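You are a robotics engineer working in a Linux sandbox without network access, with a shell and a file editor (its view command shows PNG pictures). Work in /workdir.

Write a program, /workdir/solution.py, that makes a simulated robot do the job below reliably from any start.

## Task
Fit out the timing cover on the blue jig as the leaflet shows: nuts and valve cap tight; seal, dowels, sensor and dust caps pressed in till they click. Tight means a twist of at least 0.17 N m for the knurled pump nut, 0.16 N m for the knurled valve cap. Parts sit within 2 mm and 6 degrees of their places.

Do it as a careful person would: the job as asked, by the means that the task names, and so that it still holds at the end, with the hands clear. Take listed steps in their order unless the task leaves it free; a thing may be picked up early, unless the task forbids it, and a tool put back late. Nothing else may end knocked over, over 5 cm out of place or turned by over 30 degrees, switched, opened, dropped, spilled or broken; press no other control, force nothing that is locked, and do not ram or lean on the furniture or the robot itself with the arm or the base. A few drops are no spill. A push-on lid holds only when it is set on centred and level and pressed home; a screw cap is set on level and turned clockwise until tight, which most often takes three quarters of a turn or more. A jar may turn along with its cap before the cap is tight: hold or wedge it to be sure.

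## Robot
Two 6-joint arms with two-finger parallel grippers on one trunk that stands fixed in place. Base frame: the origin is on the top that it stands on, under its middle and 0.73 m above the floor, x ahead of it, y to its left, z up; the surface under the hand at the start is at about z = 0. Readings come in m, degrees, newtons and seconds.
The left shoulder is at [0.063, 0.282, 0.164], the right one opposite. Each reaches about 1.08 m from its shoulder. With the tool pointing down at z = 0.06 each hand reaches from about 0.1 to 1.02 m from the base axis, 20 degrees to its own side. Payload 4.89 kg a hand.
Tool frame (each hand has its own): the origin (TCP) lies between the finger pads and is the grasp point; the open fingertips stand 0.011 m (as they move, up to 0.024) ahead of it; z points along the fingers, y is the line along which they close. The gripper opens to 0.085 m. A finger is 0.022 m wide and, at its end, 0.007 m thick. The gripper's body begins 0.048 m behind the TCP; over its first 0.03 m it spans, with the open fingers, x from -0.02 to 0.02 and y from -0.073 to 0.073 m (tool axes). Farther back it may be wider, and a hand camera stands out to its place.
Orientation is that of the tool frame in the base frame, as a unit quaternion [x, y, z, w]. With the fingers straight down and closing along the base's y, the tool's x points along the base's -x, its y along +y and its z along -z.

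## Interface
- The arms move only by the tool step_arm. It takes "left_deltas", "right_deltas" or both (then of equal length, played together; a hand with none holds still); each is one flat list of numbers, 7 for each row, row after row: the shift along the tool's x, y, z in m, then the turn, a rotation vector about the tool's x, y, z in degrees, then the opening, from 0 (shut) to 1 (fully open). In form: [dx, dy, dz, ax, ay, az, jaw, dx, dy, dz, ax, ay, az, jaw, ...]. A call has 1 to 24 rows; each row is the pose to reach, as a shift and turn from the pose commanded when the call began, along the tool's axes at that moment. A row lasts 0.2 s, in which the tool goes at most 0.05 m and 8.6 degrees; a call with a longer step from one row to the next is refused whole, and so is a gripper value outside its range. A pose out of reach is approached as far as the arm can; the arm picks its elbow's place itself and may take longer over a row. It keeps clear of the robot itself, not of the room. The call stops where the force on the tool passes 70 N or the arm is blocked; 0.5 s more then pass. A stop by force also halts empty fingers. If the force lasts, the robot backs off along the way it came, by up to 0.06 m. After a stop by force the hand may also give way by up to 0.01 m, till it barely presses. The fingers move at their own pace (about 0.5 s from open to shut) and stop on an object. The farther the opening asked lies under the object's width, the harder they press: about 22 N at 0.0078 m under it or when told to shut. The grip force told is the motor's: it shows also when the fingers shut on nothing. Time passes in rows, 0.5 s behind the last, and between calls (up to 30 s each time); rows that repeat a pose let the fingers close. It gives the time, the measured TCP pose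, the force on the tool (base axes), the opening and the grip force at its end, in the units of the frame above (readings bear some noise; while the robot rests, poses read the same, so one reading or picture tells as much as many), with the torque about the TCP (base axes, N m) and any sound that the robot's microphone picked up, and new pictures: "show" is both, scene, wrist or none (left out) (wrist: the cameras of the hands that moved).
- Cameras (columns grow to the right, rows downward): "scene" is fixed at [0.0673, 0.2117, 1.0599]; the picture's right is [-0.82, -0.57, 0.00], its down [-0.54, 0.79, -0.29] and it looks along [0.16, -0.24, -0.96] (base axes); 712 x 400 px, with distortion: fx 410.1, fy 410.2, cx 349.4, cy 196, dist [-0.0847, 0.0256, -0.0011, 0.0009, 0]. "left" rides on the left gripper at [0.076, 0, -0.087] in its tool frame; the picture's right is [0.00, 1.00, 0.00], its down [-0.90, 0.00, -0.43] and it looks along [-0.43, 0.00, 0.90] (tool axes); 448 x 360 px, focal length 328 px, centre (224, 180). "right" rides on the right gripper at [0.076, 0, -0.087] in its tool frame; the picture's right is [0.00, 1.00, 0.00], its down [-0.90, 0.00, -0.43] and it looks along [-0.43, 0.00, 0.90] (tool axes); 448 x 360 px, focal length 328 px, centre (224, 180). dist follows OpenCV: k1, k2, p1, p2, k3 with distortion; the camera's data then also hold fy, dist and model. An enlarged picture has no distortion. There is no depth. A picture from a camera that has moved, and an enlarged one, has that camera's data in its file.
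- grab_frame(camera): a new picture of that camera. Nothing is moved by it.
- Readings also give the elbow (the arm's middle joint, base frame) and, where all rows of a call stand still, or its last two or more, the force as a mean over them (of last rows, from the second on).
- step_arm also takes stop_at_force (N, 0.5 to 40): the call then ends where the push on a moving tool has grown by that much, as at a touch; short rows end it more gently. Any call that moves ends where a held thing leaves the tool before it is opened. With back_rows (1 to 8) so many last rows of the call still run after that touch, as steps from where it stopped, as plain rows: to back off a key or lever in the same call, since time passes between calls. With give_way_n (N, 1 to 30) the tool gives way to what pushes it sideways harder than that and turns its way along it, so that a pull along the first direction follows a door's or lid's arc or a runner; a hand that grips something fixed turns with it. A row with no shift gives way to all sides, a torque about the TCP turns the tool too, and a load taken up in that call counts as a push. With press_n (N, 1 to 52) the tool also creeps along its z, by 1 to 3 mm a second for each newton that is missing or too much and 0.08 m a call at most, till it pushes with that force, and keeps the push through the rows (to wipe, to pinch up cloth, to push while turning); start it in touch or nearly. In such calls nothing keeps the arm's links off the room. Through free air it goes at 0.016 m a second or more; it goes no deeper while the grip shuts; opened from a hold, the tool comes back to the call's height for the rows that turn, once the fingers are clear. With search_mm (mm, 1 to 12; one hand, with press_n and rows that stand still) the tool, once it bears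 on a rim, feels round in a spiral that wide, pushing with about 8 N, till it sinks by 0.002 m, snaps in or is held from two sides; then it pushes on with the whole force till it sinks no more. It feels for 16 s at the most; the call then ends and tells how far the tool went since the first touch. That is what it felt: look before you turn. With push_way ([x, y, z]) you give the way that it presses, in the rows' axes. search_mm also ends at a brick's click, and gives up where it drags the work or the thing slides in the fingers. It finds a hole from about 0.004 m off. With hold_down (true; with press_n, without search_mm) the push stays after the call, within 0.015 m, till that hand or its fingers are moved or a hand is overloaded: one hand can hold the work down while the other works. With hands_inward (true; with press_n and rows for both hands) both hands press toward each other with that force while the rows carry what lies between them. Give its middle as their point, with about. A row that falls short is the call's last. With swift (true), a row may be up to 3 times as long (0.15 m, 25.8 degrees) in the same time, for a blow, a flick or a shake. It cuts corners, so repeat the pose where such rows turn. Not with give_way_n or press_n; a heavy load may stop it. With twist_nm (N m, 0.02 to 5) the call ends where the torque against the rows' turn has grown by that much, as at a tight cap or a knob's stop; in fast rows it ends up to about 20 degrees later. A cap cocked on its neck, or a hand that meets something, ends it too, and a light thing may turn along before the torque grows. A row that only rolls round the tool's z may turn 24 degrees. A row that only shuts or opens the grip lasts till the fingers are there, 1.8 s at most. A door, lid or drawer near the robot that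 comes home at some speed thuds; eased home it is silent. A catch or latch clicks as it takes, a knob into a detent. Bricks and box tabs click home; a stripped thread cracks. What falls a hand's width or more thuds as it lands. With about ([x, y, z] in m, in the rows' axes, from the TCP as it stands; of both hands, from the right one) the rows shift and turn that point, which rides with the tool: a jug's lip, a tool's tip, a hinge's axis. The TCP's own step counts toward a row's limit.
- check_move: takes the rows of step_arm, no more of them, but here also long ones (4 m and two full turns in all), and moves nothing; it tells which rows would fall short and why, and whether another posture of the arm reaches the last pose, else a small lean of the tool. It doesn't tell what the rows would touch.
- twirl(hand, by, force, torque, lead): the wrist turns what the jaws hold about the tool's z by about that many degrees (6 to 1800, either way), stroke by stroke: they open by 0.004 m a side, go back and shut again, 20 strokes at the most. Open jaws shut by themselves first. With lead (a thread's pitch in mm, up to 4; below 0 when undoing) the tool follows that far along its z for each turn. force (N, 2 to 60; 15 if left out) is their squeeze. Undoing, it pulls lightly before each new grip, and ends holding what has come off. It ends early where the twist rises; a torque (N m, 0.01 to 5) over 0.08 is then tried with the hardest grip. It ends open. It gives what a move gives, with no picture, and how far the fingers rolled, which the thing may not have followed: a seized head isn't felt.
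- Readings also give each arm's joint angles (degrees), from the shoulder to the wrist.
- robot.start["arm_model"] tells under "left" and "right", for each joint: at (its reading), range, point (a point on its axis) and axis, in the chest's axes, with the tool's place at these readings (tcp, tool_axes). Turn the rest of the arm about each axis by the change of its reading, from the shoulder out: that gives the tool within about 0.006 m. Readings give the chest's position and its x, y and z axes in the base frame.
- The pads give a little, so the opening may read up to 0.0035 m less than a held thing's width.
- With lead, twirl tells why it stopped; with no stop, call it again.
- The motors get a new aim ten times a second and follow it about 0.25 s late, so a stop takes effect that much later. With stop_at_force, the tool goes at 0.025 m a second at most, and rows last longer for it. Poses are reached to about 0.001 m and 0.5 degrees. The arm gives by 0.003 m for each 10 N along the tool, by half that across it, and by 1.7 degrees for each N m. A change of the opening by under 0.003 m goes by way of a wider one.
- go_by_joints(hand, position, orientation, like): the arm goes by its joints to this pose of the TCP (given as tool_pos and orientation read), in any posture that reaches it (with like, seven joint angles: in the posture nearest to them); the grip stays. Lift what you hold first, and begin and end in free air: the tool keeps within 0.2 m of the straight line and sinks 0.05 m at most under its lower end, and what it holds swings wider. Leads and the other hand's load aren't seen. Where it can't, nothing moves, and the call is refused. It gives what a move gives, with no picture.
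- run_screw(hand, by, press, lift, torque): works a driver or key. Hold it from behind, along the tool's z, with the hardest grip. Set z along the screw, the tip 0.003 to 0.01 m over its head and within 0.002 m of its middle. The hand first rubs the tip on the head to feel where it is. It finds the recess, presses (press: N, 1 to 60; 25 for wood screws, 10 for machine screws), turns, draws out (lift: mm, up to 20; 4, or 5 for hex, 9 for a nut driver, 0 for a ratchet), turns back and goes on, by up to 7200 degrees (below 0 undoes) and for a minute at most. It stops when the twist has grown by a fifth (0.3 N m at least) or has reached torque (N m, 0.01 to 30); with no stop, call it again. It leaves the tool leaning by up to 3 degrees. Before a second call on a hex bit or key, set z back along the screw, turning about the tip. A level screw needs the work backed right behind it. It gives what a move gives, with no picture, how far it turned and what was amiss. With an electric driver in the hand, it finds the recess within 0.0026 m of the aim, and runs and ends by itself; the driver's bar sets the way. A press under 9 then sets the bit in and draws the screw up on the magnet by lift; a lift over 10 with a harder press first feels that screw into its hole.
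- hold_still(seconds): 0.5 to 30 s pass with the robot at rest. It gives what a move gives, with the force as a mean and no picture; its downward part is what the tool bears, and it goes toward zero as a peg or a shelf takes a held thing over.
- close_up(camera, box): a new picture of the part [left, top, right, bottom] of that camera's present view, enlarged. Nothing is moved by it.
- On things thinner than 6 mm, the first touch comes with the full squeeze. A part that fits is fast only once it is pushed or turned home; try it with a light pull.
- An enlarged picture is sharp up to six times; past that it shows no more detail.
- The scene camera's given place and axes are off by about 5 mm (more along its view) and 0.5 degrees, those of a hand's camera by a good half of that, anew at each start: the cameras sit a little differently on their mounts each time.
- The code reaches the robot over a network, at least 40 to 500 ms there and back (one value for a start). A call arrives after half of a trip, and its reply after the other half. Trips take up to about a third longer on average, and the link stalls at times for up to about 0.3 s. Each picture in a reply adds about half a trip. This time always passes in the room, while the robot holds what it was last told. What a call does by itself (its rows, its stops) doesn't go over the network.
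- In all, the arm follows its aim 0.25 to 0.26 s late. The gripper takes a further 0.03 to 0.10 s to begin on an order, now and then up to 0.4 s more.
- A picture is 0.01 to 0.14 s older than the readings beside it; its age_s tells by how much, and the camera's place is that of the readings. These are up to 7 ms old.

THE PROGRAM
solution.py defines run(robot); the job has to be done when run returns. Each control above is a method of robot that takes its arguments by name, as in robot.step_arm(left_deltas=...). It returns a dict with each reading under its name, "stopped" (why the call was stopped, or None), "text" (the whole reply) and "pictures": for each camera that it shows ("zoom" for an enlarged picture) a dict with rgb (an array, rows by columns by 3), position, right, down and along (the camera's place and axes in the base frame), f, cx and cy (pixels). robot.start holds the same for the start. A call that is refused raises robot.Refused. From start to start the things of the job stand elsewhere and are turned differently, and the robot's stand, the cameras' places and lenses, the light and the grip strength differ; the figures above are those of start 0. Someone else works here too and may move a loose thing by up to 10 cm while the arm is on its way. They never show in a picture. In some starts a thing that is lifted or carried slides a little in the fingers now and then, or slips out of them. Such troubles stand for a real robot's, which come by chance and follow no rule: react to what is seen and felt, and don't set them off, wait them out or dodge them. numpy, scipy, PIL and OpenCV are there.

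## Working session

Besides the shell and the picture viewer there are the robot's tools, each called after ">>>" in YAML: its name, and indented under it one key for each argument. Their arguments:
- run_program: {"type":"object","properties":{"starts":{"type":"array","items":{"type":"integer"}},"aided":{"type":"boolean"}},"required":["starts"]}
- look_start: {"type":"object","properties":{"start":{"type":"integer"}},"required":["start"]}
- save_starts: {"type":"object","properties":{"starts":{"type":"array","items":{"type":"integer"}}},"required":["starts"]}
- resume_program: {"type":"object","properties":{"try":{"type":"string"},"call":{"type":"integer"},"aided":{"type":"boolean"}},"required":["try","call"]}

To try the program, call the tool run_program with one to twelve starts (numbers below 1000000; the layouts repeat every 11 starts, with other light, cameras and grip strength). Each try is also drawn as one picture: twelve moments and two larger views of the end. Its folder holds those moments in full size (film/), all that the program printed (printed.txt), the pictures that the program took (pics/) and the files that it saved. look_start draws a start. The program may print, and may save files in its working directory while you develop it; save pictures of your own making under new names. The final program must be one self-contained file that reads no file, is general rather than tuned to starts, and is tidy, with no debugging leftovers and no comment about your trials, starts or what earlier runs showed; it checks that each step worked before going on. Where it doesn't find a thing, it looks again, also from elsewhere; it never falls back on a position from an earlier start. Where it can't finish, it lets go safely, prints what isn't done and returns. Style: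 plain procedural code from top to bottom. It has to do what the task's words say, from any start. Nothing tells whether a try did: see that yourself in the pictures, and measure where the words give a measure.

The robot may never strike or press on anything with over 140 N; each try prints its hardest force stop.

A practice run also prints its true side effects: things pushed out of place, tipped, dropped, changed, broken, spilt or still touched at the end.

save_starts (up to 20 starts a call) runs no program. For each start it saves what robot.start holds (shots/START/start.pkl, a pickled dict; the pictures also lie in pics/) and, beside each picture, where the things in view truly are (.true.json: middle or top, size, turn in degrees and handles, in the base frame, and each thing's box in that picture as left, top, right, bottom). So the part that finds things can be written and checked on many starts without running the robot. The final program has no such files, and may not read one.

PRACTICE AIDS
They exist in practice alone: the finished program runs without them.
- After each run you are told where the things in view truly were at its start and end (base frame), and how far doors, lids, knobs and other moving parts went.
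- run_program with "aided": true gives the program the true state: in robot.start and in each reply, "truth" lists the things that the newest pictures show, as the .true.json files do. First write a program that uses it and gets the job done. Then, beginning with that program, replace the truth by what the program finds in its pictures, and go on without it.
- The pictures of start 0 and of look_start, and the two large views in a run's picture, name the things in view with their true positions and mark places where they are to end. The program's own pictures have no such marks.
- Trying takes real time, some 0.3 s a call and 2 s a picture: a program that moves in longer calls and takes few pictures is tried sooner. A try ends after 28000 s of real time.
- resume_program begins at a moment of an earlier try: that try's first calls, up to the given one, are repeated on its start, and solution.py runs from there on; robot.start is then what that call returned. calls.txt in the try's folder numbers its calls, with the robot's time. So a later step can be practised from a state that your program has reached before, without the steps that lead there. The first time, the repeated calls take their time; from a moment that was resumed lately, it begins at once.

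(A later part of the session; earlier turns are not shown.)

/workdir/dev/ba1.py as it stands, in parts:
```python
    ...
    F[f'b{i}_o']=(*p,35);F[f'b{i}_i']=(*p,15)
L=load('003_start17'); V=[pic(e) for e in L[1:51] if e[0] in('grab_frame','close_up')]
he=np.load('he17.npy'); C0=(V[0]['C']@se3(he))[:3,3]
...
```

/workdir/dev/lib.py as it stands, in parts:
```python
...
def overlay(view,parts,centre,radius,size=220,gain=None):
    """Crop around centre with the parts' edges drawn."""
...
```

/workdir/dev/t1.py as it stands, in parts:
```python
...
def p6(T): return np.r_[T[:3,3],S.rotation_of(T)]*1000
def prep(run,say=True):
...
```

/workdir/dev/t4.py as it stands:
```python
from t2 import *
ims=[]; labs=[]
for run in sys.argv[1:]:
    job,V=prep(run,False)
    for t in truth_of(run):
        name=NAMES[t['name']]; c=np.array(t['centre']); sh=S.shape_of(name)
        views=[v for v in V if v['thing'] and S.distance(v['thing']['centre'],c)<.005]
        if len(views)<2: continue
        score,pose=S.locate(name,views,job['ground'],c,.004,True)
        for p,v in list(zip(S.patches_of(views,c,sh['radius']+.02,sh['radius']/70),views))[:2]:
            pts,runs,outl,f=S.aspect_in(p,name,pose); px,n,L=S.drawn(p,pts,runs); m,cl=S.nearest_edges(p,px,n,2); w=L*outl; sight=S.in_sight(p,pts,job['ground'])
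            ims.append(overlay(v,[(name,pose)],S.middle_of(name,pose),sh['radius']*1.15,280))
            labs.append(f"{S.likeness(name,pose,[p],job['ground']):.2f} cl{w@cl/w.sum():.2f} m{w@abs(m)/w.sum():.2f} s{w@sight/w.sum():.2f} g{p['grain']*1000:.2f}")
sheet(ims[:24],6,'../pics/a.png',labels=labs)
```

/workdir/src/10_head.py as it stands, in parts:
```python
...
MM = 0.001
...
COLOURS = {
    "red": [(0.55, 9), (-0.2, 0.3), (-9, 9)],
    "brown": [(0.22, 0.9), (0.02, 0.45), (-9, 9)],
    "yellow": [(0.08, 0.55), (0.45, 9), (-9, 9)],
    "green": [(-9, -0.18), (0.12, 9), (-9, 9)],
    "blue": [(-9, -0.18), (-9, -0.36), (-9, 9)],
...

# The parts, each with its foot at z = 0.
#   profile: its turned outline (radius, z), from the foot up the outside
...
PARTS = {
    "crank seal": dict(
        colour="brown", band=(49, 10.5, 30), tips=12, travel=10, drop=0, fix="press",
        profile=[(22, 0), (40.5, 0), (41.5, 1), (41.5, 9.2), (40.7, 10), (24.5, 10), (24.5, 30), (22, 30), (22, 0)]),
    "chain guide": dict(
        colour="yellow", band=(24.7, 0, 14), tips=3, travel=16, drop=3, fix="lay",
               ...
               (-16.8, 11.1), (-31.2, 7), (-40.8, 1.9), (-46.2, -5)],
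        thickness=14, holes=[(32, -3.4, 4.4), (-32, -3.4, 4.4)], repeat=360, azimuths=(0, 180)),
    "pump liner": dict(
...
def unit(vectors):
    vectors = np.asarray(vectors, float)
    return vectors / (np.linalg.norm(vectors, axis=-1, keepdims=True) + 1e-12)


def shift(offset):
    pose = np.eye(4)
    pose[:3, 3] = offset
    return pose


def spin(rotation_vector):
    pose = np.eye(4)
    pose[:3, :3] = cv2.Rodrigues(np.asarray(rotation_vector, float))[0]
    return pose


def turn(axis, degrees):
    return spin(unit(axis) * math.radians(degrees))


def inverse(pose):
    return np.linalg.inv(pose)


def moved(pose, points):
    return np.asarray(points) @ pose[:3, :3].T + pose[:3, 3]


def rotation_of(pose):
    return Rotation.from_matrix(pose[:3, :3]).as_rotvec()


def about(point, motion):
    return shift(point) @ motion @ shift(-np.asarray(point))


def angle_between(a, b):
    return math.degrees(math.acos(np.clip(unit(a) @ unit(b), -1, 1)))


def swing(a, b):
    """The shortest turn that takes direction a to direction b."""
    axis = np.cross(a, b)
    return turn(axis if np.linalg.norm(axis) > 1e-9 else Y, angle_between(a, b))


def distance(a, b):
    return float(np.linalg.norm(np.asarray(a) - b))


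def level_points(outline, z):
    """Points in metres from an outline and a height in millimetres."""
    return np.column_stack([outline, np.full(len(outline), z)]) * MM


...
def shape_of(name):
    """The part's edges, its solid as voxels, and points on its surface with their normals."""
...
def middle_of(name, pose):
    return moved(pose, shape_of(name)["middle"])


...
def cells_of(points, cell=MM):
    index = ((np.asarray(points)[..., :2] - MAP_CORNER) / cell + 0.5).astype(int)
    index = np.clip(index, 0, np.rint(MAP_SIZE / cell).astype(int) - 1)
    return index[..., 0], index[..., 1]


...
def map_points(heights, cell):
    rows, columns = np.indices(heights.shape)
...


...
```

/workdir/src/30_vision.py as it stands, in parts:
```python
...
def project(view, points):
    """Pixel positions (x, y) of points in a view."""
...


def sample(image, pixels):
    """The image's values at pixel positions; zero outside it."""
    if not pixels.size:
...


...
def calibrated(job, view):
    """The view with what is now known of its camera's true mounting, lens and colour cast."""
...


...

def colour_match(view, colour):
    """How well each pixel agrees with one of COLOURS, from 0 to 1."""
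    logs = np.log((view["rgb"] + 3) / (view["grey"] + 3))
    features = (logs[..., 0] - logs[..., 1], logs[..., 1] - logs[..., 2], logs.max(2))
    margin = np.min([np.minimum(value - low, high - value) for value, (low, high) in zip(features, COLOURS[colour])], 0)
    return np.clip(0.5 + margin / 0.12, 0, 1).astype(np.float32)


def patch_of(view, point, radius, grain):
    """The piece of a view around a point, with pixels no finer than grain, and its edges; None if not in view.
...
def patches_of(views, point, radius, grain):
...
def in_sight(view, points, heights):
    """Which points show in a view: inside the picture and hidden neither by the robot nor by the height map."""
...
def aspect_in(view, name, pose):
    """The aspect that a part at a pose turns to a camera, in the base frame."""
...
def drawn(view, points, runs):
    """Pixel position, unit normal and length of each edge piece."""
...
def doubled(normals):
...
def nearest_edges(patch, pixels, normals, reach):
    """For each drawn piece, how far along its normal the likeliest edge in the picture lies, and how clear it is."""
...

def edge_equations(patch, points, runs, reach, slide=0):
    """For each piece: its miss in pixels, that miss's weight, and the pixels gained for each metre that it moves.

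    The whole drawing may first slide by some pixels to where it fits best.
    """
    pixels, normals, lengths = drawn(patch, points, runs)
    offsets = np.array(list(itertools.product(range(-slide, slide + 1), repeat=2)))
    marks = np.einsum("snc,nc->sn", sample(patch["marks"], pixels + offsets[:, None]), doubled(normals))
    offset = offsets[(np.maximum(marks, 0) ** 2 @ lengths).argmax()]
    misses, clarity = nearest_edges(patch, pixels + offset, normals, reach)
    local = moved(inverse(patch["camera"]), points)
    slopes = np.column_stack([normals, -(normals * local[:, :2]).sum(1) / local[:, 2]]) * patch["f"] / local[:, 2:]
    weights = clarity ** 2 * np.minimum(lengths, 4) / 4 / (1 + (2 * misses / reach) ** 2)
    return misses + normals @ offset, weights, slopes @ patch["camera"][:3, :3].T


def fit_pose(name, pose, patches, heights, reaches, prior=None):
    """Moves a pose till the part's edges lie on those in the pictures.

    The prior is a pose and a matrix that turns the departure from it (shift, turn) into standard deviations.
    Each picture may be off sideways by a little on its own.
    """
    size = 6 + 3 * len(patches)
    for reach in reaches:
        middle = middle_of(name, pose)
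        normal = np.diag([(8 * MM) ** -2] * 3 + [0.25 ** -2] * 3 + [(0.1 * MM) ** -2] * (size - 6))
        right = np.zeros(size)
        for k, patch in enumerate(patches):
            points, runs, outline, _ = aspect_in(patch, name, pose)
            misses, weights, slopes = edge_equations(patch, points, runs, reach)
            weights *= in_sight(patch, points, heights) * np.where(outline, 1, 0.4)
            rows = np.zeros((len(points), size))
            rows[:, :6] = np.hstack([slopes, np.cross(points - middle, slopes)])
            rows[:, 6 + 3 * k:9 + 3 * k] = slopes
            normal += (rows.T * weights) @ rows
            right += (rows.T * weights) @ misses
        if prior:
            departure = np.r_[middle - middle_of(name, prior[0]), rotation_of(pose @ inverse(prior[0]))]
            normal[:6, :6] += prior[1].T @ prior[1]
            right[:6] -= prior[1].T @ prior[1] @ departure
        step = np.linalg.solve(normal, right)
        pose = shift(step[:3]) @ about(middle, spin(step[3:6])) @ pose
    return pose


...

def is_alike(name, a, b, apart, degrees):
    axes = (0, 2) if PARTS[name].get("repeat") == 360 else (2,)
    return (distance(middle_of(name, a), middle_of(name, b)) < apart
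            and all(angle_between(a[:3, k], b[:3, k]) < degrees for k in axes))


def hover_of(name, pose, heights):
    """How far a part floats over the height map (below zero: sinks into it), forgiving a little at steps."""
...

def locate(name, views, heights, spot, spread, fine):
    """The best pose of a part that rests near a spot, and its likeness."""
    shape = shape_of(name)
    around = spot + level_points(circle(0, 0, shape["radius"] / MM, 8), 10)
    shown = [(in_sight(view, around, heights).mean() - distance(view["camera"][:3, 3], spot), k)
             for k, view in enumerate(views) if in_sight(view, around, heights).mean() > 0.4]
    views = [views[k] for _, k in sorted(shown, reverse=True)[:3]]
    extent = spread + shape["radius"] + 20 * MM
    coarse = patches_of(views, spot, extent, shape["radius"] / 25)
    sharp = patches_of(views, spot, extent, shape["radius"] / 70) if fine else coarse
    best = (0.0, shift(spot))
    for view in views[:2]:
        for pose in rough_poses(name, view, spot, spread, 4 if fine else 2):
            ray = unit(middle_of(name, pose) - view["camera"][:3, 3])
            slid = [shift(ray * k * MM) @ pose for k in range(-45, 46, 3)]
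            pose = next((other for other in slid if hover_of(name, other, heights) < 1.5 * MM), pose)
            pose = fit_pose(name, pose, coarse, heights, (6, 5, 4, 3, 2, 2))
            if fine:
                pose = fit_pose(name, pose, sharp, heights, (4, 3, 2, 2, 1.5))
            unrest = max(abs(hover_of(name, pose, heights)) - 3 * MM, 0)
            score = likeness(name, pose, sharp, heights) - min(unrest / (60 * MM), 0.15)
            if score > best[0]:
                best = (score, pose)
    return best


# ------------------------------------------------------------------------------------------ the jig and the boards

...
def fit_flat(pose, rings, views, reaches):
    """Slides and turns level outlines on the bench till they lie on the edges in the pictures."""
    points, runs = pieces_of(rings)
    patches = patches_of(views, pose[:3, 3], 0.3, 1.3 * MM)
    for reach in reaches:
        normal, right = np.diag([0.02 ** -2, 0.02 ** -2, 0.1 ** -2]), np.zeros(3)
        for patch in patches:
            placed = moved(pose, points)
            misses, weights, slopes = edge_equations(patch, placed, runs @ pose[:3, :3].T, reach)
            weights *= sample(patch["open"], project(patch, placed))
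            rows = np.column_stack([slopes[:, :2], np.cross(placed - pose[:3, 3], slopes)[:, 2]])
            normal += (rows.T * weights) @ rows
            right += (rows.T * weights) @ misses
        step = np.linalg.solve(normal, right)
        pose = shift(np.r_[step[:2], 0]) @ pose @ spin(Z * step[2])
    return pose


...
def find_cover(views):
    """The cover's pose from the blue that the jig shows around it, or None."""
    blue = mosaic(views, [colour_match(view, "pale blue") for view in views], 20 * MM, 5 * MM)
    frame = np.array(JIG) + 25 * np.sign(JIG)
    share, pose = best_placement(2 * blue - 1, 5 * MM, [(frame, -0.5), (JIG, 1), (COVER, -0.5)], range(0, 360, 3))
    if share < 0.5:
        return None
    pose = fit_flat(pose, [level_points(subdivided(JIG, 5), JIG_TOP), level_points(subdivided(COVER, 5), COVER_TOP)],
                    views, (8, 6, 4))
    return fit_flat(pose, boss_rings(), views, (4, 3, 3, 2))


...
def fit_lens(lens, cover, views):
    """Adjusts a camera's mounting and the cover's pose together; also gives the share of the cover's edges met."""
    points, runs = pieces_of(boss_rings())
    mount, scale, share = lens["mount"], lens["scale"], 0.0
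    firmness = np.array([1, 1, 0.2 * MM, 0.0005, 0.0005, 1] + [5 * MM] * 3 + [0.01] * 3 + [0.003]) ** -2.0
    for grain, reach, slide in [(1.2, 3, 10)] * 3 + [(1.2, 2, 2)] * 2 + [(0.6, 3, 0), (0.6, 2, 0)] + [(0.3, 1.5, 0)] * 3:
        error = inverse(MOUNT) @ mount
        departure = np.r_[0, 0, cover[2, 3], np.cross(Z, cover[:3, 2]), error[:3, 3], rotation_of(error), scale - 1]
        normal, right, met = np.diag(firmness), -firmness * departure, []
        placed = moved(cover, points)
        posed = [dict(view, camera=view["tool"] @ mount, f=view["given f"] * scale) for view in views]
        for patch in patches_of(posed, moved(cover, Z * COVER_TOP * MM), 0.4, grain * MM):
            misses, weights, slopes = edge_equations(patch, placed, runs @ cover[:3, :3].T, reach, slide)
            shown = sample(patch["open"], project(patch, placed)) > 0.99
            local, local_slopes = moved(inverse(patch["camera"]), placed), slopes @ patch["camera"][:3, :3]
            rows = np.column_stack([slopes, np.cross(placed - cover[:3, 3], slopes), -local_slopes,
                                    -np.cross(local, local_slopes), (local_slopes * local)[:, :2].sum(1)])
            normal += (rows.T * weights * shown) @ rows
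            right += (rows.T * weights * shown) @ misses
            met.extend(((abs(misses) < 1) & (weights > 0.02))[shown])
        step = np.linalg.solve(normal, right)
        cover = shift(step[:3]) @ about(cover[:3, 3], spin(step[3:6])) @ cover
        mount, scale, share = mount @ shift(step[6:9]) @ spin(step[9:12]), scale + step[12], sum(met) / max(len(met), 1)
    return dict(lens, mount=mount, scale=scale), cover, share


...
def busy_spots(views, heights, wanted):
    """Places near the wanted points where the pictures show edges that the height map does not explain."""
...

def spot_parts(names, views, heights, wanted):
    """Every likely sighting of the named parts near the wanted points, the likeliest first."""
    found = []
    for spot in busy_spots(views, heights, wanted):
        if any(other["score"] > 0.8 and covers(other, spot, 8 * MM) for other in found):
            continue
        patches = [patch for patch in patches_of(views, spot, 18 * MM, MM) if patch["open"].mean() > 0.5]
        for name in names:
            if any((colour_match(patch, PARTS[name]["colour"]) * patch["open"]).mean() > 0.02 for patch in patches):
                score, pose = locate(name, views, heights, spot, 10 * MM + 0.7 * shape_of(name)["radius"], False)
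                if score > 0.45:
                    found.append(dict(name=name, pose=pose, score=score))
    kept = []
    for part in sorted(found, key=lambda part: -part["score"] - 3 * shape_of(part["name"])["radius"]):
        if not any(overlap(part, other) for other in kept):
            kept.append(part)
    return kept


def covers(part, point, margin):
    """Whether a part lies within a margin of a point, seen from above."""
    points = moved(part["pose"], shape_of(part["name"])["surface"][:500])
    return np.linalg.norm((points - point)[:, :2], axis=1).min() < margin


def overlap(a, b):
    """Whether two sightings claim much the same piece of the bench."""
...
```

View /workdir/pics/a.png

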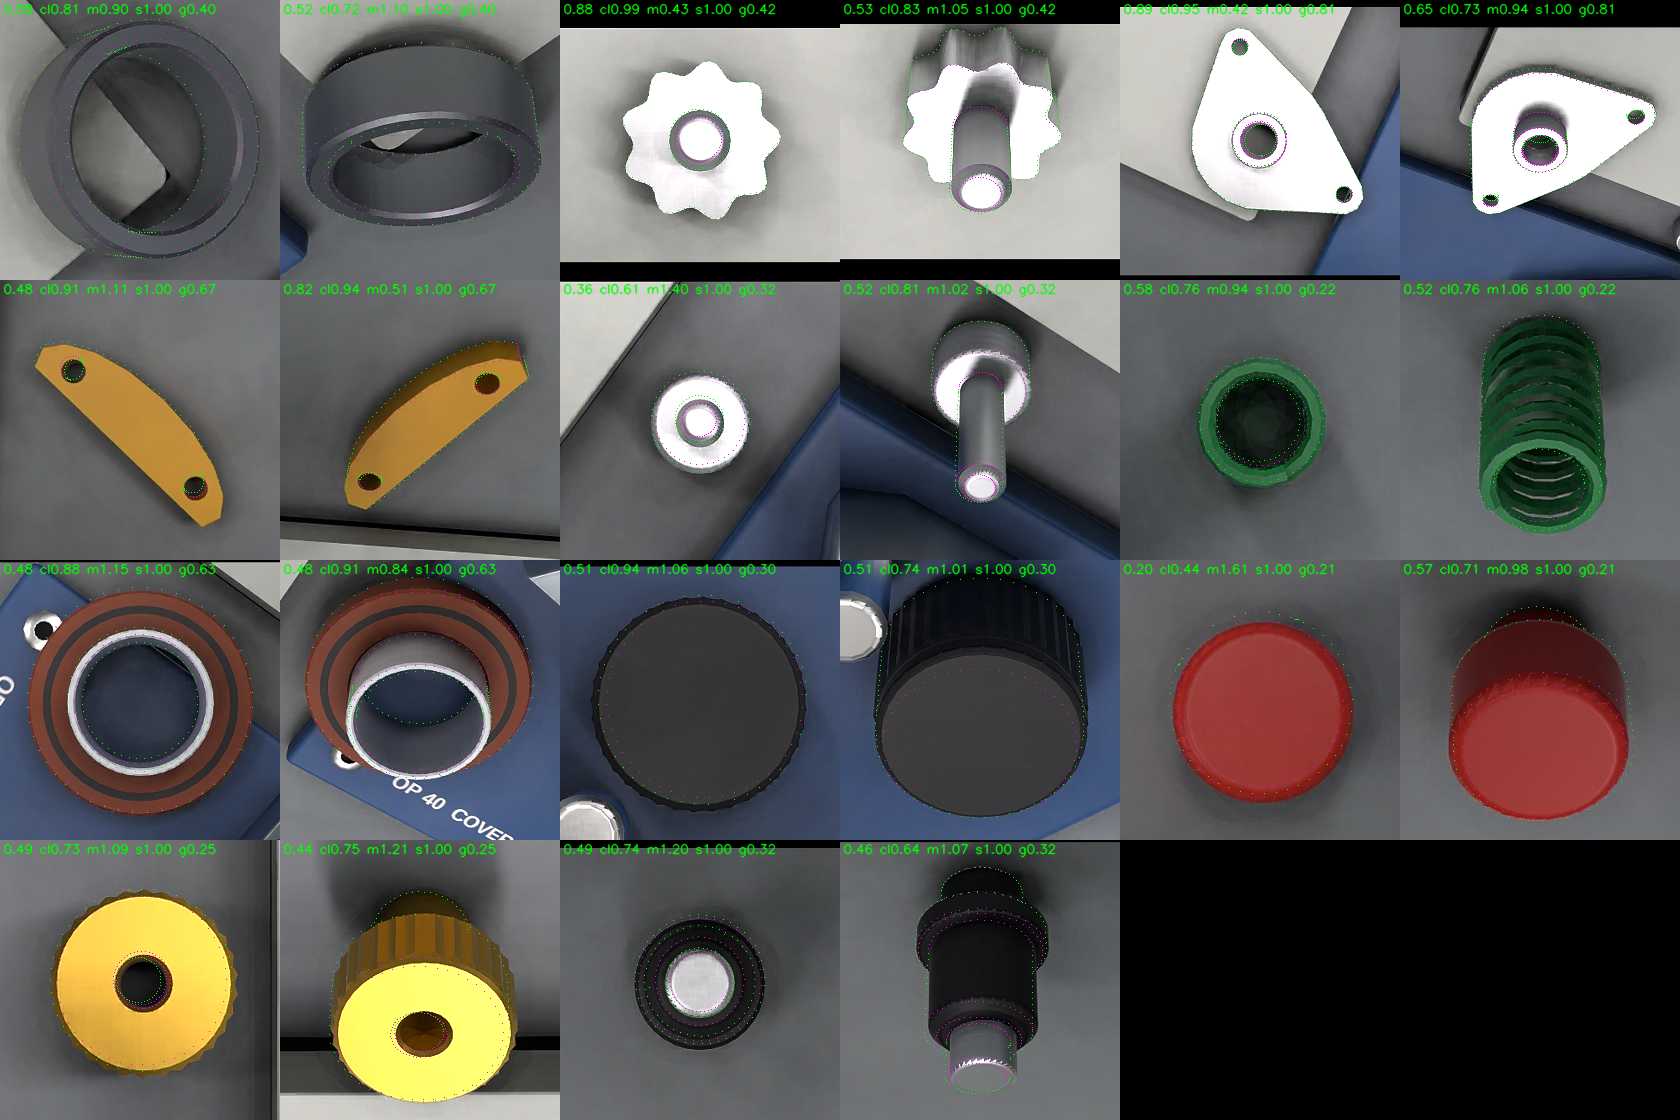

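```bash
cd /workdir && python - <<'EOF'
p='/workdir/src/30_vision.py'
s=open(p).read()
a=s.index('def edge_equations'); b=s.index('def is_alike')
s=s[:a]+'''def match_edges(patch, points, runs, worth, reach, slide):
    """Matches edge pieces, each of some worth, to a picture, after sliding them together to where they fit best.

    Gives for each piece its miss in pixels, that miss's weight, the pixels gained for each metre that the piece moves,
    its length, and how well an edge bears it out once the slide is allowed for.
    """
    pixels, normals, lengths = drawn(patch, points, runs)
    offsets = np.array(list(itertools.product(range(-slide, slide + 1), repeat=2)))
    marks = np.einsum("snc,nc->sn", sample(patch["marks"], pixels + offsets[:, None]), doubled(normals))
    offset = offsets[(np.maximum(marks, 0) ** 2 @ (lengths * worth) * (1 - 0.005 * abs(offsets).sum(1))).argmax()]
    misses, clarity = nearest_edges(patch, pixels + offset, normals, reach)
    weights = worth * clarity ** 2 * np.minimum(lengths, 4) / 4
    rest = misses
    for _ in range(3):
        pull = normals.T * weights / (1 + (2 * rest / reach) ** 2)
        rest = misses - normals @ np.linalg.solve(pull @ normals + np.eye(2), pull @ misses)
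    local = moved(inverse(patch["camera"]), points)
    slopes = np.column_stack([normals, -(normals * local[:, :2]).sum(1) / local[:, 2]]) * patch["f"] / local[:, 2:]
    return (misses + normals @ offset, weights / (1 + (2 * rest / reach) ** 2), slopes @ patch["camera"][:3, :3].T,
            lengths, clarity * np.exp(-(rest / 1.3) ** 2))


def fit_pose(name, pose, patches, heights, reaches, prior=None):
    """Moves a pose till the part's edges lie on those in the pictures.

    The prior is a pose and a matrix that turns the departure from it (shift, turn) into standard deviations.
    Each picture may be off sideways by a little on its own.
    """
    size = 6 + 3 * len(patches)
    for reach in reaches:
        middle = middle_of(name, pose)
        normal = np.diag([(8 * MM) ** -2] * 3 + [0.25 ** -2] * 3 + [(0.3 * MM) ** -2] * (size - 6))
        right = np.zeros(size)
        for k, patch in enumerate(patches):
            points, runs, outline, _ = aspect_in(patch, name, pose)
            worth = in_sight(patch, points, heights) * np.where(outline, 1, 0.4)
            misses, weights, slopes, *_ = match_edges(patch, points, runs, worth, reach, 3)
            rows = np.zeros((len(points), size))
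            rows[:, :6] = np.hstack([slopes, np.cross(points - middle, slopes)])
            rows[:, 6 + 3 * k:9 + 3 * k] = slopes
            normal += (rows.T * weights) @ rows
            right += (rows.T * weights) @ misses
        if prior:
            departure = np.r_[middle - middle_of(name, prior[0]), rotation_of(pose @ inverse(prior[0]))]
            normal[:6, :6] += prior[1].T @ prior[1]
            right[:6] -= prior[1].T @ prior[1] @ departure
        step = np.linalg.solve(normal, right)
        pose = shift(step[:3]) @ about(middle, spin(step[3:6])) @ pose
    return pose


def likeness(name, pose, patches, heights):
    """How well the pictures bear out a part at a pose: about 1 for the part itself, under 0.5 for chance."""
    sums = np.zeros(6)
    for patch in patches:
        points, runs, outline, faces = aspect_in(patch, name, pose)
        shown = in_sight(patch, points, heights)
        *_, lengths, hits = match_edges(patch, points, runs, shown * np.where(outline, 1, 0.4), 2,
                                        min(round(0.8 * MM / patch["grain"]), 3))
        shown = shown * lengths
        faces = faces[in_sight(patch, faces, heights)]
        tint = colour_match(sample(patch["rgb"], project(patch, faces)), patch["grey"], PARTS[name]["colour"])
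        sums += [shown @ (hits * outline), shown @ ((hits - 0.3) * ~outline), shown @ outline, lengths @ outline,
                 tint.sum(), len(tint)]
    found, detail, shown, whole, tinted, faces = sums
    shown = max(shown, 0.3 * whole, 1)
    return (found + 0.2 * detail) / shown * min(0.4 + tinted / max(faces, 1), 1)


@functools.cache
def attitudes(name, upright):
    """The ways in which a part may stand, or also lie, as turns about its middle."""
    part = PARTS[name]
    yaws = range(0, part["repeat"], 10) if "repeat" in part else [0]
    tilts = [(0, 1), (17, 6), (33, 10), (52, 14), (70, 18), (90, 20), (110, 18), (150, 10), (165, 6), (180, 1)]
    tilts = tilts[:1 if upright else 2 if part.get("repeat") == 360 else 6 if part.get("reversible") else None]
    return [turn(np.r_[axis, 0], tilt) @ turn(Z, yaw) @ shift(-shape_of(name)["middle"])
            for tilt, count in tilts for axis in circle(0, 0, 1, count) for yaw in yaws]


def rough_poses(name, view, spot, spread, upright, count):
    """The best few poses of a part near a spot, from sliding its drawings over one picture."""
    shape = shape_of(name)
    patch = patch_of(view, spot, spread + 1.2 * shape["radius"], shape["radius"] / 18)
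    if patch is None:
        return []
    slide = int(spread / patch["grain"]) + 1
    bins = np.float32(doubled(circle(0, 0, 1, 16)[:8]))
    layers = cv2.GaussianBlur(cv2.dilate(np.maximum(patch["marks"] @ bins.T, 0) ** 2, np.ones((3, 3))), (0, 0), 0.8)
    tint = colour_match(patch["rgb"], patch["grey"], PARTS[name]["colour"])
    layers = np.moveaxis(np.dstack([layers - 0.5 * layers.mean(2, keepdims=True), tint]), 2, 0)
    layers = np.pad(layers * patch["open"], [(0, 0)] + [(2 * slide + 1,) * 2] * 2)
    windows = np.lib.stride_tricks.sliding_window_view(layers, (2 * slide + 1,) * 2, axis=(1, 2))
    limit, found = np.array(windows.shape[2:0:-1]) - 1, []
    for attitude in attitudes(name, upright):
        pose = shift(spot) @ attitude
        points, runs, outline, faces = aspect_in(patch, name, pose)
        pixels, normals, lengths = drawn(patch, points, runs)
        share = np.cumsum(lengths * np.where(outline, 1, 0.2))
        chosen = np.searchsorted(share, (np.arange(64) + 0.5) / 64 * share[-1])
        x, y = np.clip(np.rint(pixels[chosen]).astype(int) + slide + 1, 0, limit).T
        scores = windows[(doubled(normals[chosen]) @ bins.T).argmax(1), y, x].mean(0)
        x, y = np.clip(np.rint(project(patch, faces[:24])).astype(int) + slide + 1, 0, limit).T
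        scores = scores * np.minimum(0.3 + windows[8, y, x].sum(0) / max(len(x), 1), 1)
        row, column = np.unravel_index(scores.argmax(), scores.shape)
        aside = patch["camera"][:3, :2] @ (column - slide, row - slide) * patch["grain"]
        found.append((scores.max() + 0.04 * (abs(attitude[2, 2]) > 0.999), shift(aside) @ pose))
    poses = []
    for score, pose in sorted(found, key=lambda entry: -entry[0]):
        if score > 0.25 and len(poses) < count and not any(is_alike(name, pose, other, 5 * MM, 35) for other in poses):
            poses.append(pose)
    return poses


'''+s[b:]
a=s.index('def locate('); b=s.index('# ------------------------------------------------------------------------------------------ the jig and')
s=s[:a]+'''def levelled(name, pose, heights):
    """The pose made exactly level if it nearly is, or has to be because the ground under it is flat; else None."""
    up = Z if pose[2, 2] > 0 else -Z
    flat = np.ptp(heights[cells_of(moved(pose, shape_of(name)["surface"][:600] * (1.1, 1.1, 1)))]) < MM
    if angle_between(pose[:3, 2], up) < (20 if flat else 2.5):
        return about(middle_of(name, pose), swing(pose[:3, 2], up)) @ pose
    return None


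def locate(name, views, heights, spot, spread, fine=False, upright=False):
    """The likeliest sighting of a part that rests near a spot."""
    shape = shape_of(name)
    around = spot + level_points(circle(0, 0, (shape["radius"] + spread / 2) / MM, 8), 10)
    shown = [in_sight(view, around, heights).mean() for view in views]
    order = np.argsort([distance(view["camera"][:3, 3], spot) - share for view, share in zip(views, shown)])
    views = [views[k] for k in order if shown[k] > 0.2][:3]
    extent = spread + shape["radius"] + 10 * MM
    guesses = [(view, pose) for view in views[:2]
               for pose in rough_poses(name, view, spot, spread, upright, 1 if upright else 4 if fine else 2)]
    coarse = patches_of(views, spot, extent, shape["radius"] / 25) if guesses else []
    sharp = patches_of(views, spot, extent, shape["radius"] / 60) if fine else coarse
    best, tried = dict(name=name, pose=shift(spot), score=0.0), []
    for view, pose in guesses:
        ray = unit(middle_of(name, pose) - view["camera"][:3, 3])
        slides = np.arange(-45, 46, 2)[:, None] * MM * ray
        points = moved(pose, shape["surface"][:200]) + slides[:, None]
        pose = shift(slides[((points[..., 2] < heights[cells_of(points)]).mean(1) > 0.02).argmax()]) @ pose
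        pose = fit_pose(name, pose, coarse, heights, (5, 3, 2) if upright else (5, 4, 3, 2, 2))
        if any(is_alike(name, pose, other, MM, 4) for other in tried):
            continue
        tried.append(pose)
        pose = fit_pose(name, pose, sharp, heights, (4, 3, 2, 2) if fine else ())
        level = levelled(name, pose, heights)
        if level is not None:
            pose = fit_pose(name, level, sharp, heights, (2, 1.5), (level, np.diag([0, 0, 0, 1e4, 1e4, 0])))
        unrest = max(abs(hover_of(name, pose, heights)) - 3 * MM, 0)
        score = likeness(name, pose, sharp, heights) - min(unrest / (60 * MM), 0.25) - 0.04 * (level is None)
        if score > best["score"]:
            best = dict(name=name, pose=pose, score=score)
    return best


'''+s[b:]
s=s.replace('''def colour_match(view, colour):
    """How well each pixel agrees with one of COLOURS, from 0 to 1."""
    logs = np.log((view["rgb"] + 3) / (view["grey"] + 3))
    features = (logs[..., 0] - logs[..., 1], logs[..., 1] - logs[..., 2], logs.max(2))''','''def colour_match(rgb, grey, colour):
    """How well each pixel agrees with one of COLOURS, from 0 to 1."""
    logs = np.log((rgb + 3) / (grey + 3))
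    features = (logs[..., 0] - logs[..., 1], logs[..., 1] - logs[..., 2], logs.max(-1))''')
s=s.replace('colour_match(view, "pale blue")','colour_match(view["rgb"], view["grey"], "pale blue")')
s=s.replace('''            misses, weights, slopes = edge_equations(patch, placed, runs @ pose[:3, :3].T, reach)
            weights *= sample(patch["open"], project(patch, placed))
''','''            shown = sample(patch["open"], project(patch, placed))
            misses, weights, slopes, *_ = match_edges(patch, placed, runs @ pose[:3, :3].T, shown, reach, 0)
''')
s=s.replace('''            misses, weights, slopes = edge_equations(patch, placed, runs @ cover[:3, :3].T, reach, slide)
            shown = sample(patch["open"], project(patch, placed)) > 0.99
''','''            shown = sample(patch["open"], project(patch, placed)) > 0.99
            misses, weights, slopes, _, hits = match_edges(patch, placed, runs @ cover[:3, :3].T, shown, reach, slide)
''')
s=s.replace('(rows.T * weights * shown)','(rows.T * weights)')
s=s.replace('met.extend(((abs(misses) < 1) & (weights > 0.02))[shown])','met.extend((hits * (abs(misses) < 2))[shown])')
a=s.index('def spot_parts'); b=s.index('def covers')
s=s[:a]+'''def spot_parts(names, views, heights, wanted):
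    """Every likely sighting of the named parts near the wanted points; those that stand upright are sought first."""
    spots, found = busy_spots(views, heights, wanted), []
    for upright, name, spot in itertools.product((True, False), sorted(set(names), key=search_order), spots):
        sure = [part for part in found if part["score"] > SURE]
        if any(covers(part, spot, 10 * MM) for part in sure):
            continue
        if upright or sum(part["name"] == name for part in sure) < names.count(name):
            around = spot + np.vstack([level_points(circle(0, 0, radius, 12), 0) for radius in (3, 8, 14)])
            if any(colour_match(sample(view["rgb"], project(view, around[in_sight(view, around, heights)])),
                                view["grey"], PARTS[name]["colour"]).sum() > 1 for view in views):
                found.append(locate(name, views, heights, spot, 8 * MM + 0.8 * shape_of(name)["radius"], False, upright))
    kept = []
    for part in sorted(found, key=lambda part: -part["score"]):
        rivals = [other for other in kept if other["score"] > SURE or other["name"] == part["name"]]
        if part["score"] > LIKELY and not any(overlap(part, other) for other in rivals):
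            kept.append(part)
    return kept


def search_order(name):
    """Coloured parts come before grey ones and large before small, as a piece of one may look like another."""
    return PARTS[name]["colour"] in ("steel", "black"), -shape_of(name)["radius"]


'''+s[b:]
open(p,'w').write(s)
p='/workdir/src/10_head.py'
s=open(p).read()
s=s.replace('''# The parts, each with''','''# How like a part a sighting must be to be worth a closer look, to be believed after one, and to leave no doubt.
LIKELY, PROVEN, SURE = 0.5, 0.6, 0.78

# The parts, each with''')
s=s.replace('repeat=360, azimuths=(0, 180))','repeat=360, azimuths=(0, 180), reversible=True)')
open(p,'w').write(s)
EOF
cd dev && sed -i 's/score,pose=S.locate(name,views,job\[.ground.\],c,.004,True)/f_=S.locate(name,views,job["ground"],c,.004,True); score,pose=f_["score"],f_["pose"]/' t3.py t4.py && (python t2.py 004_start3 004_start0 > /tmp/o1 & python t2.py 004_start4 004_start5 > /tmp/o2; wait; cat /tmp/o1 /tmp/o2)
```

```text
004_start3 70 1.5s
[(' liner', 10, 18), (' rotor', 4, 9), ('flange', 3, 12), (' guide', 27, 27), ('piston', 2, 3), ('spring', 7, 2), ('ve cap', 11, 11), (' dowel', 24, 3), (' dowel', 15, 2), ('st cap', 18, 3), ('st cap', 22, 5), ('mp nut', 9, 0), ('mp nut', 6, 4), ('k seal', 1, 19), ('sensor', 8, 10)]
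61.6s
    ok  dowel         0.92 [138. 119.  15.] T0 | blued dowel d2 T0
    ok  dust cap      0.91 [ 106. -184.   14.] T0 | dust cap d3 T0
    ok  crank seal    0.91 [533. 177.  21.] T0 | crank seal d7 T0
    ok  pump nut      0.83 [ 399. -531.   15.] T0 | knurled pump nut d2 T0
    ok  pump liner    0.83 [ 382. -465.   24.] T0 | pump liner d1 T0
    ok  valve cap     0.82 [ 553. -456.   20.] T92 | knurled valve cap d4 T86
    ok  pump flange   0.82 [ 275. -353.   26.] T0 | pump flange d9 T0
    BAD valve piston  0.82 [ 220. -123.   33.] T180 | dust cap d132 T0
    ok  dust cap      0.81 [298. 304.  12.] T0 | dust cap d1 T0
    ok  crank sensor  0.75 [ 69. 169.  21.] T0 | crank sensor d2 T0
    ok  chain guide   0.75 [240.  68.  27.] T21 | chain guide d6 T3
    ok  valve piston  0.74 [ 149. -472.   21.] T0 | valve piston d1 T0
    ok  dowel         0.71 [352. 365.  12.] T0 | blued dowel d2 T0
    BAD crank sensor  0.68 [318. 190.  -5.] T180 | dust cap d117 T0
    ok  pump rotor    0.68 [ 465. -258.   38.] T0 | pump rotor d4 T0
    ok  valve spring  0.67 [ 155. -512.   16.] T0 | valve spring d3 T0
    MISS knurled pump nut [0.412, -0.32, 0.012] 90
004_start0 70 1.4s
[(' liner', 9, 20), (' rotor', 2, 6), ('flange', 3, 9), (' guide', 10, 28), ('piston', 1, 1), ('spring', 7, 2), ('k seal', 0, 32), ('sensor', 4, 8), ('ve cap', 23, 16), (' dowel', 30, 3), ('st cap', 14, 3), ('st cap', 16, 5), ('mp nut', 11, 5), ('mp nut', 8, 4), (' dowel', 25, 4)]
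68.5s
    ok  valve cap     1.03 [ 313. -397.   29.] T0 | knurled valve cap d1 T0
    ok  dust cap      0.96 [145. 127.  12.] T0 | dust cap d2 T0
    ok  dust cap      0.94 [ 84. 114.  11.] T0 | dust cap d2 T0
    ok  dowel         0.93 [101.  66.  14.] T0 | blued dowel d2 T0
    ok  crank sensor  0.91 [209. 340.  21.] T0 | crank sensor d3 T0
    ok  pump liner    0.90 [ 234. -295.   17.] T0 | pump liner d4 T0
    ok  crank seal    0.85 [403. 274.  33.] T4 | crank seal d4 T0
    ok  chain guide   0.85 [436. 160.  23.] T0 | chain guide d2 T0
    ok  pump nut      0.78 [ 452. -256.   25.] T0 | knurled pump nut d0 T0
    ok  pump flange   0.75 [ 150. -164.   15.] T5 | pump flange d10 T8
    ok  valve piston  0.75 [ 233. -519.   23.] T0 | valve piston d2 T0
    ok  pump rotor    0.74 [ 179. -531.   25.] T0 | pump rotor d3 T0
    ok  valve spring  0.67 [ 272. -550.   15.] T0 | valve spring d1 T0
    ok  pump nut      0.66 [ 498. -399.   -2.] T0 | knurled pump nut d16 T0
    ok  dowel         0.63 [388. 112.  14.] T0 | blued dowel d3 T0
004_start4 70 1.2s
[(' liner', 14, 18), (' rotor', 2, 8), ('flange', 4, 11), (' guide', 12, 33), ('piston', 5, 2), ('k seal', 3, 21), ('ve cap', 7, 13), (' dowel', 19, 2), (' dowel', 17, 4), ('st cap', 18, 4), ('spring', 47, 17), ('mp nut', 24, 6), ('sensor', 11, 12), ('st cap', 15, 3), ('mp nut', 8, 3)]
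45.1s
    ok  crank seal    0.94 [430. 322.  19.] T0 | crank seal d4 T0
    ok  valve cap     0.92 [ 338. -566.   17.] T0 | knurled valve cap d4 T180
    ok  dust cap      0.92 [ 70. -36.  11.] T0 | dust cap d1 T0
    ok  pump liner    0.87 [ 347. -412.   25.] T0 | pump liner d1 T0
    ok  chain guide   0.87 [334. 154.  23.] T0 | chain guide d1 T0
    BAD valve piston  0.87 [ 219. -122.   32.] T180 | valve spring d25 T0
    ok  crank sensor  0.87 [77. 45. 20.] T0 | crank sensor d2 T0
    ok  dowel         0.86 [320. 373.  15.] T0 | blued dowel d2 T0
    ok  pump nut      0.82 [ 166. -369.   13.] T0 | knurled pump nut d0 T0
    ok  pump flange   0.79 [ 244. -285.   20.] T0 | pump flange d9 T0
    ok  pump nut      0.78 [ 164. -491.   14.] T0 | knurled pump nut d1 T0
    ok  dowel         0.74 [297. 323.  14.] T0 | blued dowel d1 T0
    ok  pump rotor    0.71 [ 496. -538.   24.] T0 | pump rotor d2 T0
    ok  valve piston  0.60 [ 528. -437.   21.] T0 | valve piston d1 T0
    ok  dust cap      0.56 [475. 108.   6.] T0 | dust cap d6 T68
    MISS valve spring [0.232, -0.144, 0.031] 0
004_start5 70 1.2s
[(' liner', 11, 20), (' rotor', 18, 9), ('flange', 1, 10), (' guide', 4, 31), ('piston', 6, 3), ('spring', 8, 3), ('k seal', 2, 25), ('sensor', 5, 3), ('ve cap', 27, 13), ('st cap', 22, 4), ('st cap', 12, 1), ('mp nut', 3, 3), ('mp nut', 14, 4), (' dowel', 25, 4), (' dowel', 15, 4)]
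76.3s
    ok  dowel         0.98 [555. 139.  15.] T0 | blued dowel d3 T0
    ok  dowel         0.96 [154.  78.  15.] T0 | blued dowel d2 T0
    ok  dust cap      0.94 [42. 87. 10.] T0 | dust cap d2 T0
    ok  pump liner    0.92 [ 470. -291.   20.] T0 | pump liner d1 T0
    ok  crank seal    0.91 [388. 330.  16.] T0 | crank seal d1 T0
    ok  crank sensor  0.90 [161. -72.  21.] T0 | crank sensor d1 T0
    ok  dust cap      0.88 [298. 313.  11.] T0 | dust cap d0 T0
    ok  valve cap     0.86 [ 486. -174.   30.] T0 | knurled valve cap d5 T0
    ok  chain guide   0.84 [185.  10.  18.] T8 | chain guide d2 T0
    ok  valve spring  0.81 [ 298. -467.   30.] T0 | valve spring d1 T0
    ok  pump flange   0.77 [ 178. -508.   20.] T19 | pump flange d9 T17
    ok  pump nut      0.76 [ 266. -549.   13.] T0 | knurled pump nut d1 T0
    ok  valve piston  0.73 [ 371. -414.   36.] T0 | valve piston d1 T0
    ok  pump nut      0.64 [ 500. -507.    2.] T0 | knurled pump nut d12 T0
    BAD valve piston  0.60 [ 215. -123.   41.] T159 | crank sensor d77 T0
    ok  pump rotor    0.59 [ 331. -532.   29.] T28 | pump rotor d2 T27
    BAD valve piston  0.54 [457. -71.  69.] T0 | knurled valve cap d116 T0
```

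```bash
cd /workdir/dev && cat > t5.py <<'EOF'
from t2 import *
import cProfile,pstats
run='004_start4'
job,V=prep(run,False)
views=[v for v in V if not v['zoom'] and v['camera'][2,3]>.35]
cover=job['cover']['left']
P=S.map_points(job['ground'][::20,::20],.02).reshape(-1,3); L=S.moved(S.inverse(cover),P)
wanted=P[(P[:,0]>0)&(P[:,0]<.6)&(abs(L[:,1])<.5)&(P[:,2]<.016)]
spots=S.busy_spots(views,job['ground'],wanted)
im=cv2.cvtColor(np.uint8(np.clip(job['ground']*4000+30,0,255)),cv2.COLOR_GRAY2BGR)
for k,s in enumerate(spots):
    r,c=S.cells_of(s); cv2.circle(im,(int(c),int(r)),3,(0,0,255),-1); cv2.putText(im,str(k),(int(c)+4,int(r)),0,.4,(0,255,0))
im=im[250:950,720:1860]
c=np.array([.232,-.144,.031])
vs=sorted([v for v in V if S.sample(v['open'],S.project(v,c[None]))[0]>.9],key=lambda v:S.distance(v['camera'][:3,3],c)/v['f'])
row=np.hstack([overlay(v,[],c,.045,285) for v in vs[:4]])[:,:,::-1]
cv2.imwrite('../pics/a.png',np.vstack([im,row]))
pr=cProfile.Profile(); pr.enable()
found=S.spot_parts(list(S.PARTS),views,job['ground'],wanted)
pr.disable(); pstats.Stats(pr).sort_stats('cumtime').print_stats(22)
EOF
python t5.py | cut -c1-130 | tail -28
```

```text
   Ordered by: cumulative time
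   List reduced from 329 to 22 due to restriction <22>

   ncalls  tottime  percall  cumtime  percall filename:lineno(function)
        1    0.053    0.053   49.303   49.303 /workdir/src/30_vision.py:451(spot_parts)
      406    0.175    0.000   46.307    0.114 /workdir/src/30_vision.py:280(locate)
      795    5.592    0.007   26.199    0.033 /workdir/src/30_vision.py:224(rough_poses)
     1401    0.456    0.000   15.227    0.011 /workdir/src/30_vision.py:166(fit_pose)
    63718    1.106    0.000   11.834    0.000 /workdir/src/30_vision.py:108(aspect_in)
     9768    2.288    0.000   11.155    0.001 /workdir/src/30_vision.py:144(match_edges)
     9768    1.520    0.000    4.798    0.000 /workdir/src/30_vision.py:130(nearest_edges)
    23225    1.763    0.000    4.690    0.000 /workdir/src/30_vision.py:84(in_sight)
    63718    0.647    0.000    4.291    0.000 /workdir/src/30_vision.py:119(drawn)
   653882    3.757    0.000    3.757    0.000 {method 'reduce' of 'numpy.ufunc' objects}
     1882    0.206    0.000    3.538    0.002 /workdir/src/30_vision.py:94(aspect_of)
   291538    1.034    0.000    3.370    0.000 /workdir/src/10_head.py:155(unit)
     3764    1.129    0.000    3.084    0.001 /workdir/src/10_head.py:281(is_exposed)
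   214776    2.949    0.000    2.949    0.000 /workdir/src/30_vision.py:3(project)
      606    0.084    0.000    2.802    0.005 /workdir/src/30_vision.py:195(likeness)
    61114    0.246    0.000    2.634    0.000 /workdir/src/30_vision.py:9(sample)
   218250    0.119    0.000    2.333    0.000 {method 'clip' of 'numpy.ndarray' objects}
    29304    0.143    0.000    2.308    0.000 /workdir/src/30_vision.py:134(<genexpr>)
```

View /workdir/pics/a.png

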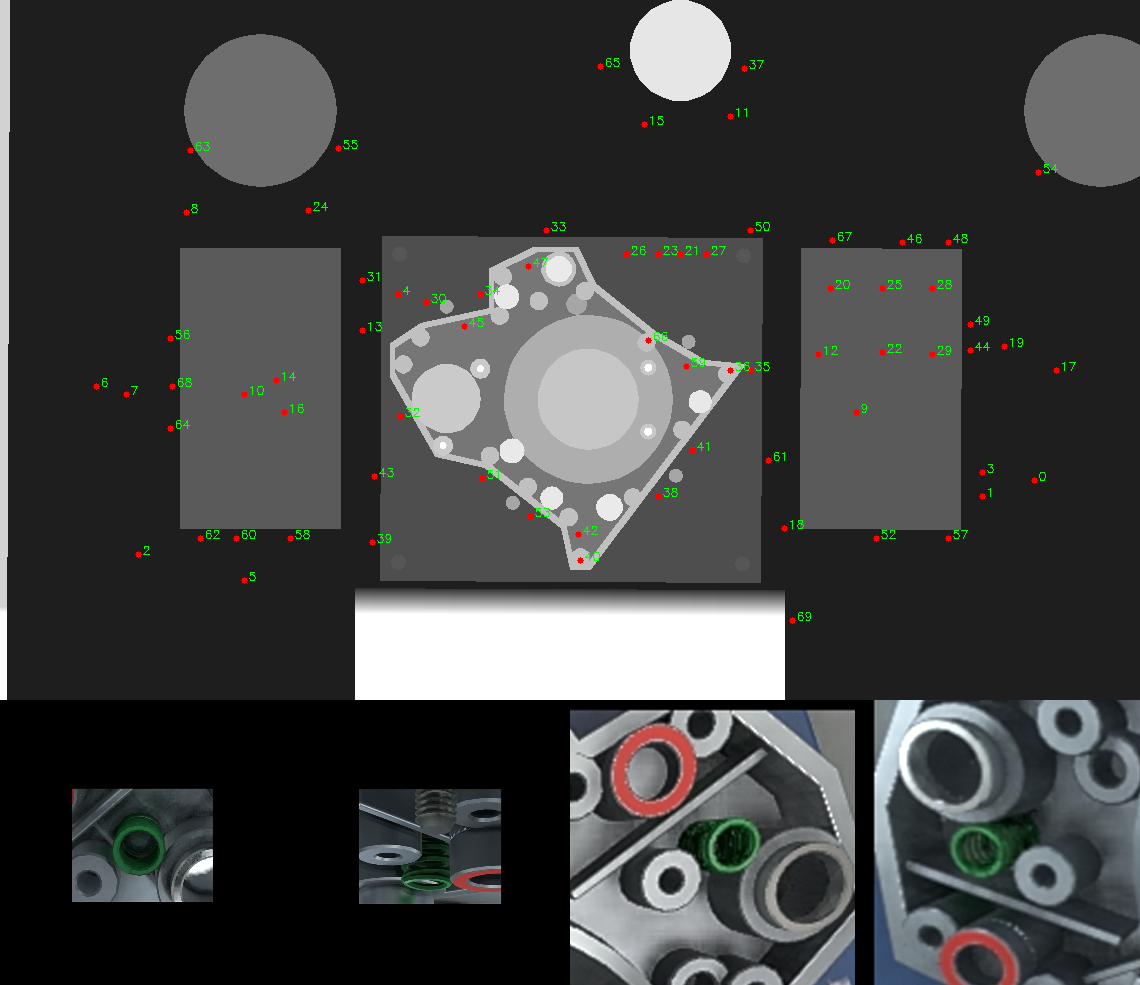

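```bash
cd /workdir/dev && cat > t6.py <<'EOF'
# plane sweep over the cover with many calibrated views
from t2 import *
job,V=prep('003_start17',False)
vs=[v for v in V if v['hand']=='right' and not v['thing']]
job['lens']['right'],cover,sh=S.fit_lens(job['lens']['right'],job['cover']['right'],vs)
print(len(vs),p6(cover),p6(S.inverse(S.MOUNT)@job['lens']['right']['mount']),job['lens']['right']['scale'],sh)
vs=[S.calibrated(job,v) for v in vs]
k=2.5
xs=np.arange(-170,190,1/k); ys=np.arange(-210,180,1/k); G=np.stack(np.meshgrid(xs,ys,indexing='ij'),-1)
def layer(z):
    P=S.moved(cover,np.dstack([G,np.full(G.shape[:2],z)])*MM); tot=0;cnt=0
    for v in vs:
        px=S.project(v,P); w=S.sample(v['open'],px)[...,None]; tot=tot+w*S.sample(v['rgb'],px); cnt=cnt+w
    return tot/np.maximum(cnt,.1)
L={z:layer(z) for z in range(10,56,2)}
sharp=np.stack([cv2.GaussianBlur(cv2.Laplacian(cv2.GaussianBlur(np.sqrt(l.mean(2)),(0,0),1.5),-1)**2,(0,0),4) for l in L.values()])
zs=np.array(list(L))[sharp.argmax(0)]; conf=sharp.max(0)/(sharp.mean(0)+1e-5)
im=np.take_along_axis(np.stack(list(L.values())),sharp.argmax(0)[None,...,None],0)[0]
im=np.uint8(np.clip(L[32]*1.8,0,255))[:,:,::-1].copy()
for r in range(10,len(xs),26):
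    for c in range(10,len(ys),26):
        w=conf[r-10:r+10,c-10:c+10]; i,j=np.unravel_index(w.argmax(),w.shape); i+=r-10; j+=c-10
        if conf[i,j]>2.2 and zs[i,j]<39: cv2.putText(im,str(zs[i,j]),(j-6,i+3),0,.33,(0,255,255))
for x in range(-150,190,50): cv2.putText(im,str(x),(0,int((x+170)*k)+4),0,.4,(0,255,0))
for y in range(-200,180,50): cv2.putText(im,'|'+str(y),(int((y+210)*k)-2,10),0,.4,(0,255,0))
cv2.imwrite('../pics/a.png',im)
EOF
python t6.py
```

```text
32 [348.89   6.32  -0.05   0.35   0.46  -1.13] [ 0.47  1.34 -2.56  0.52  1.5   5.48] 0.9993485993625957 0.7307941272667138
```

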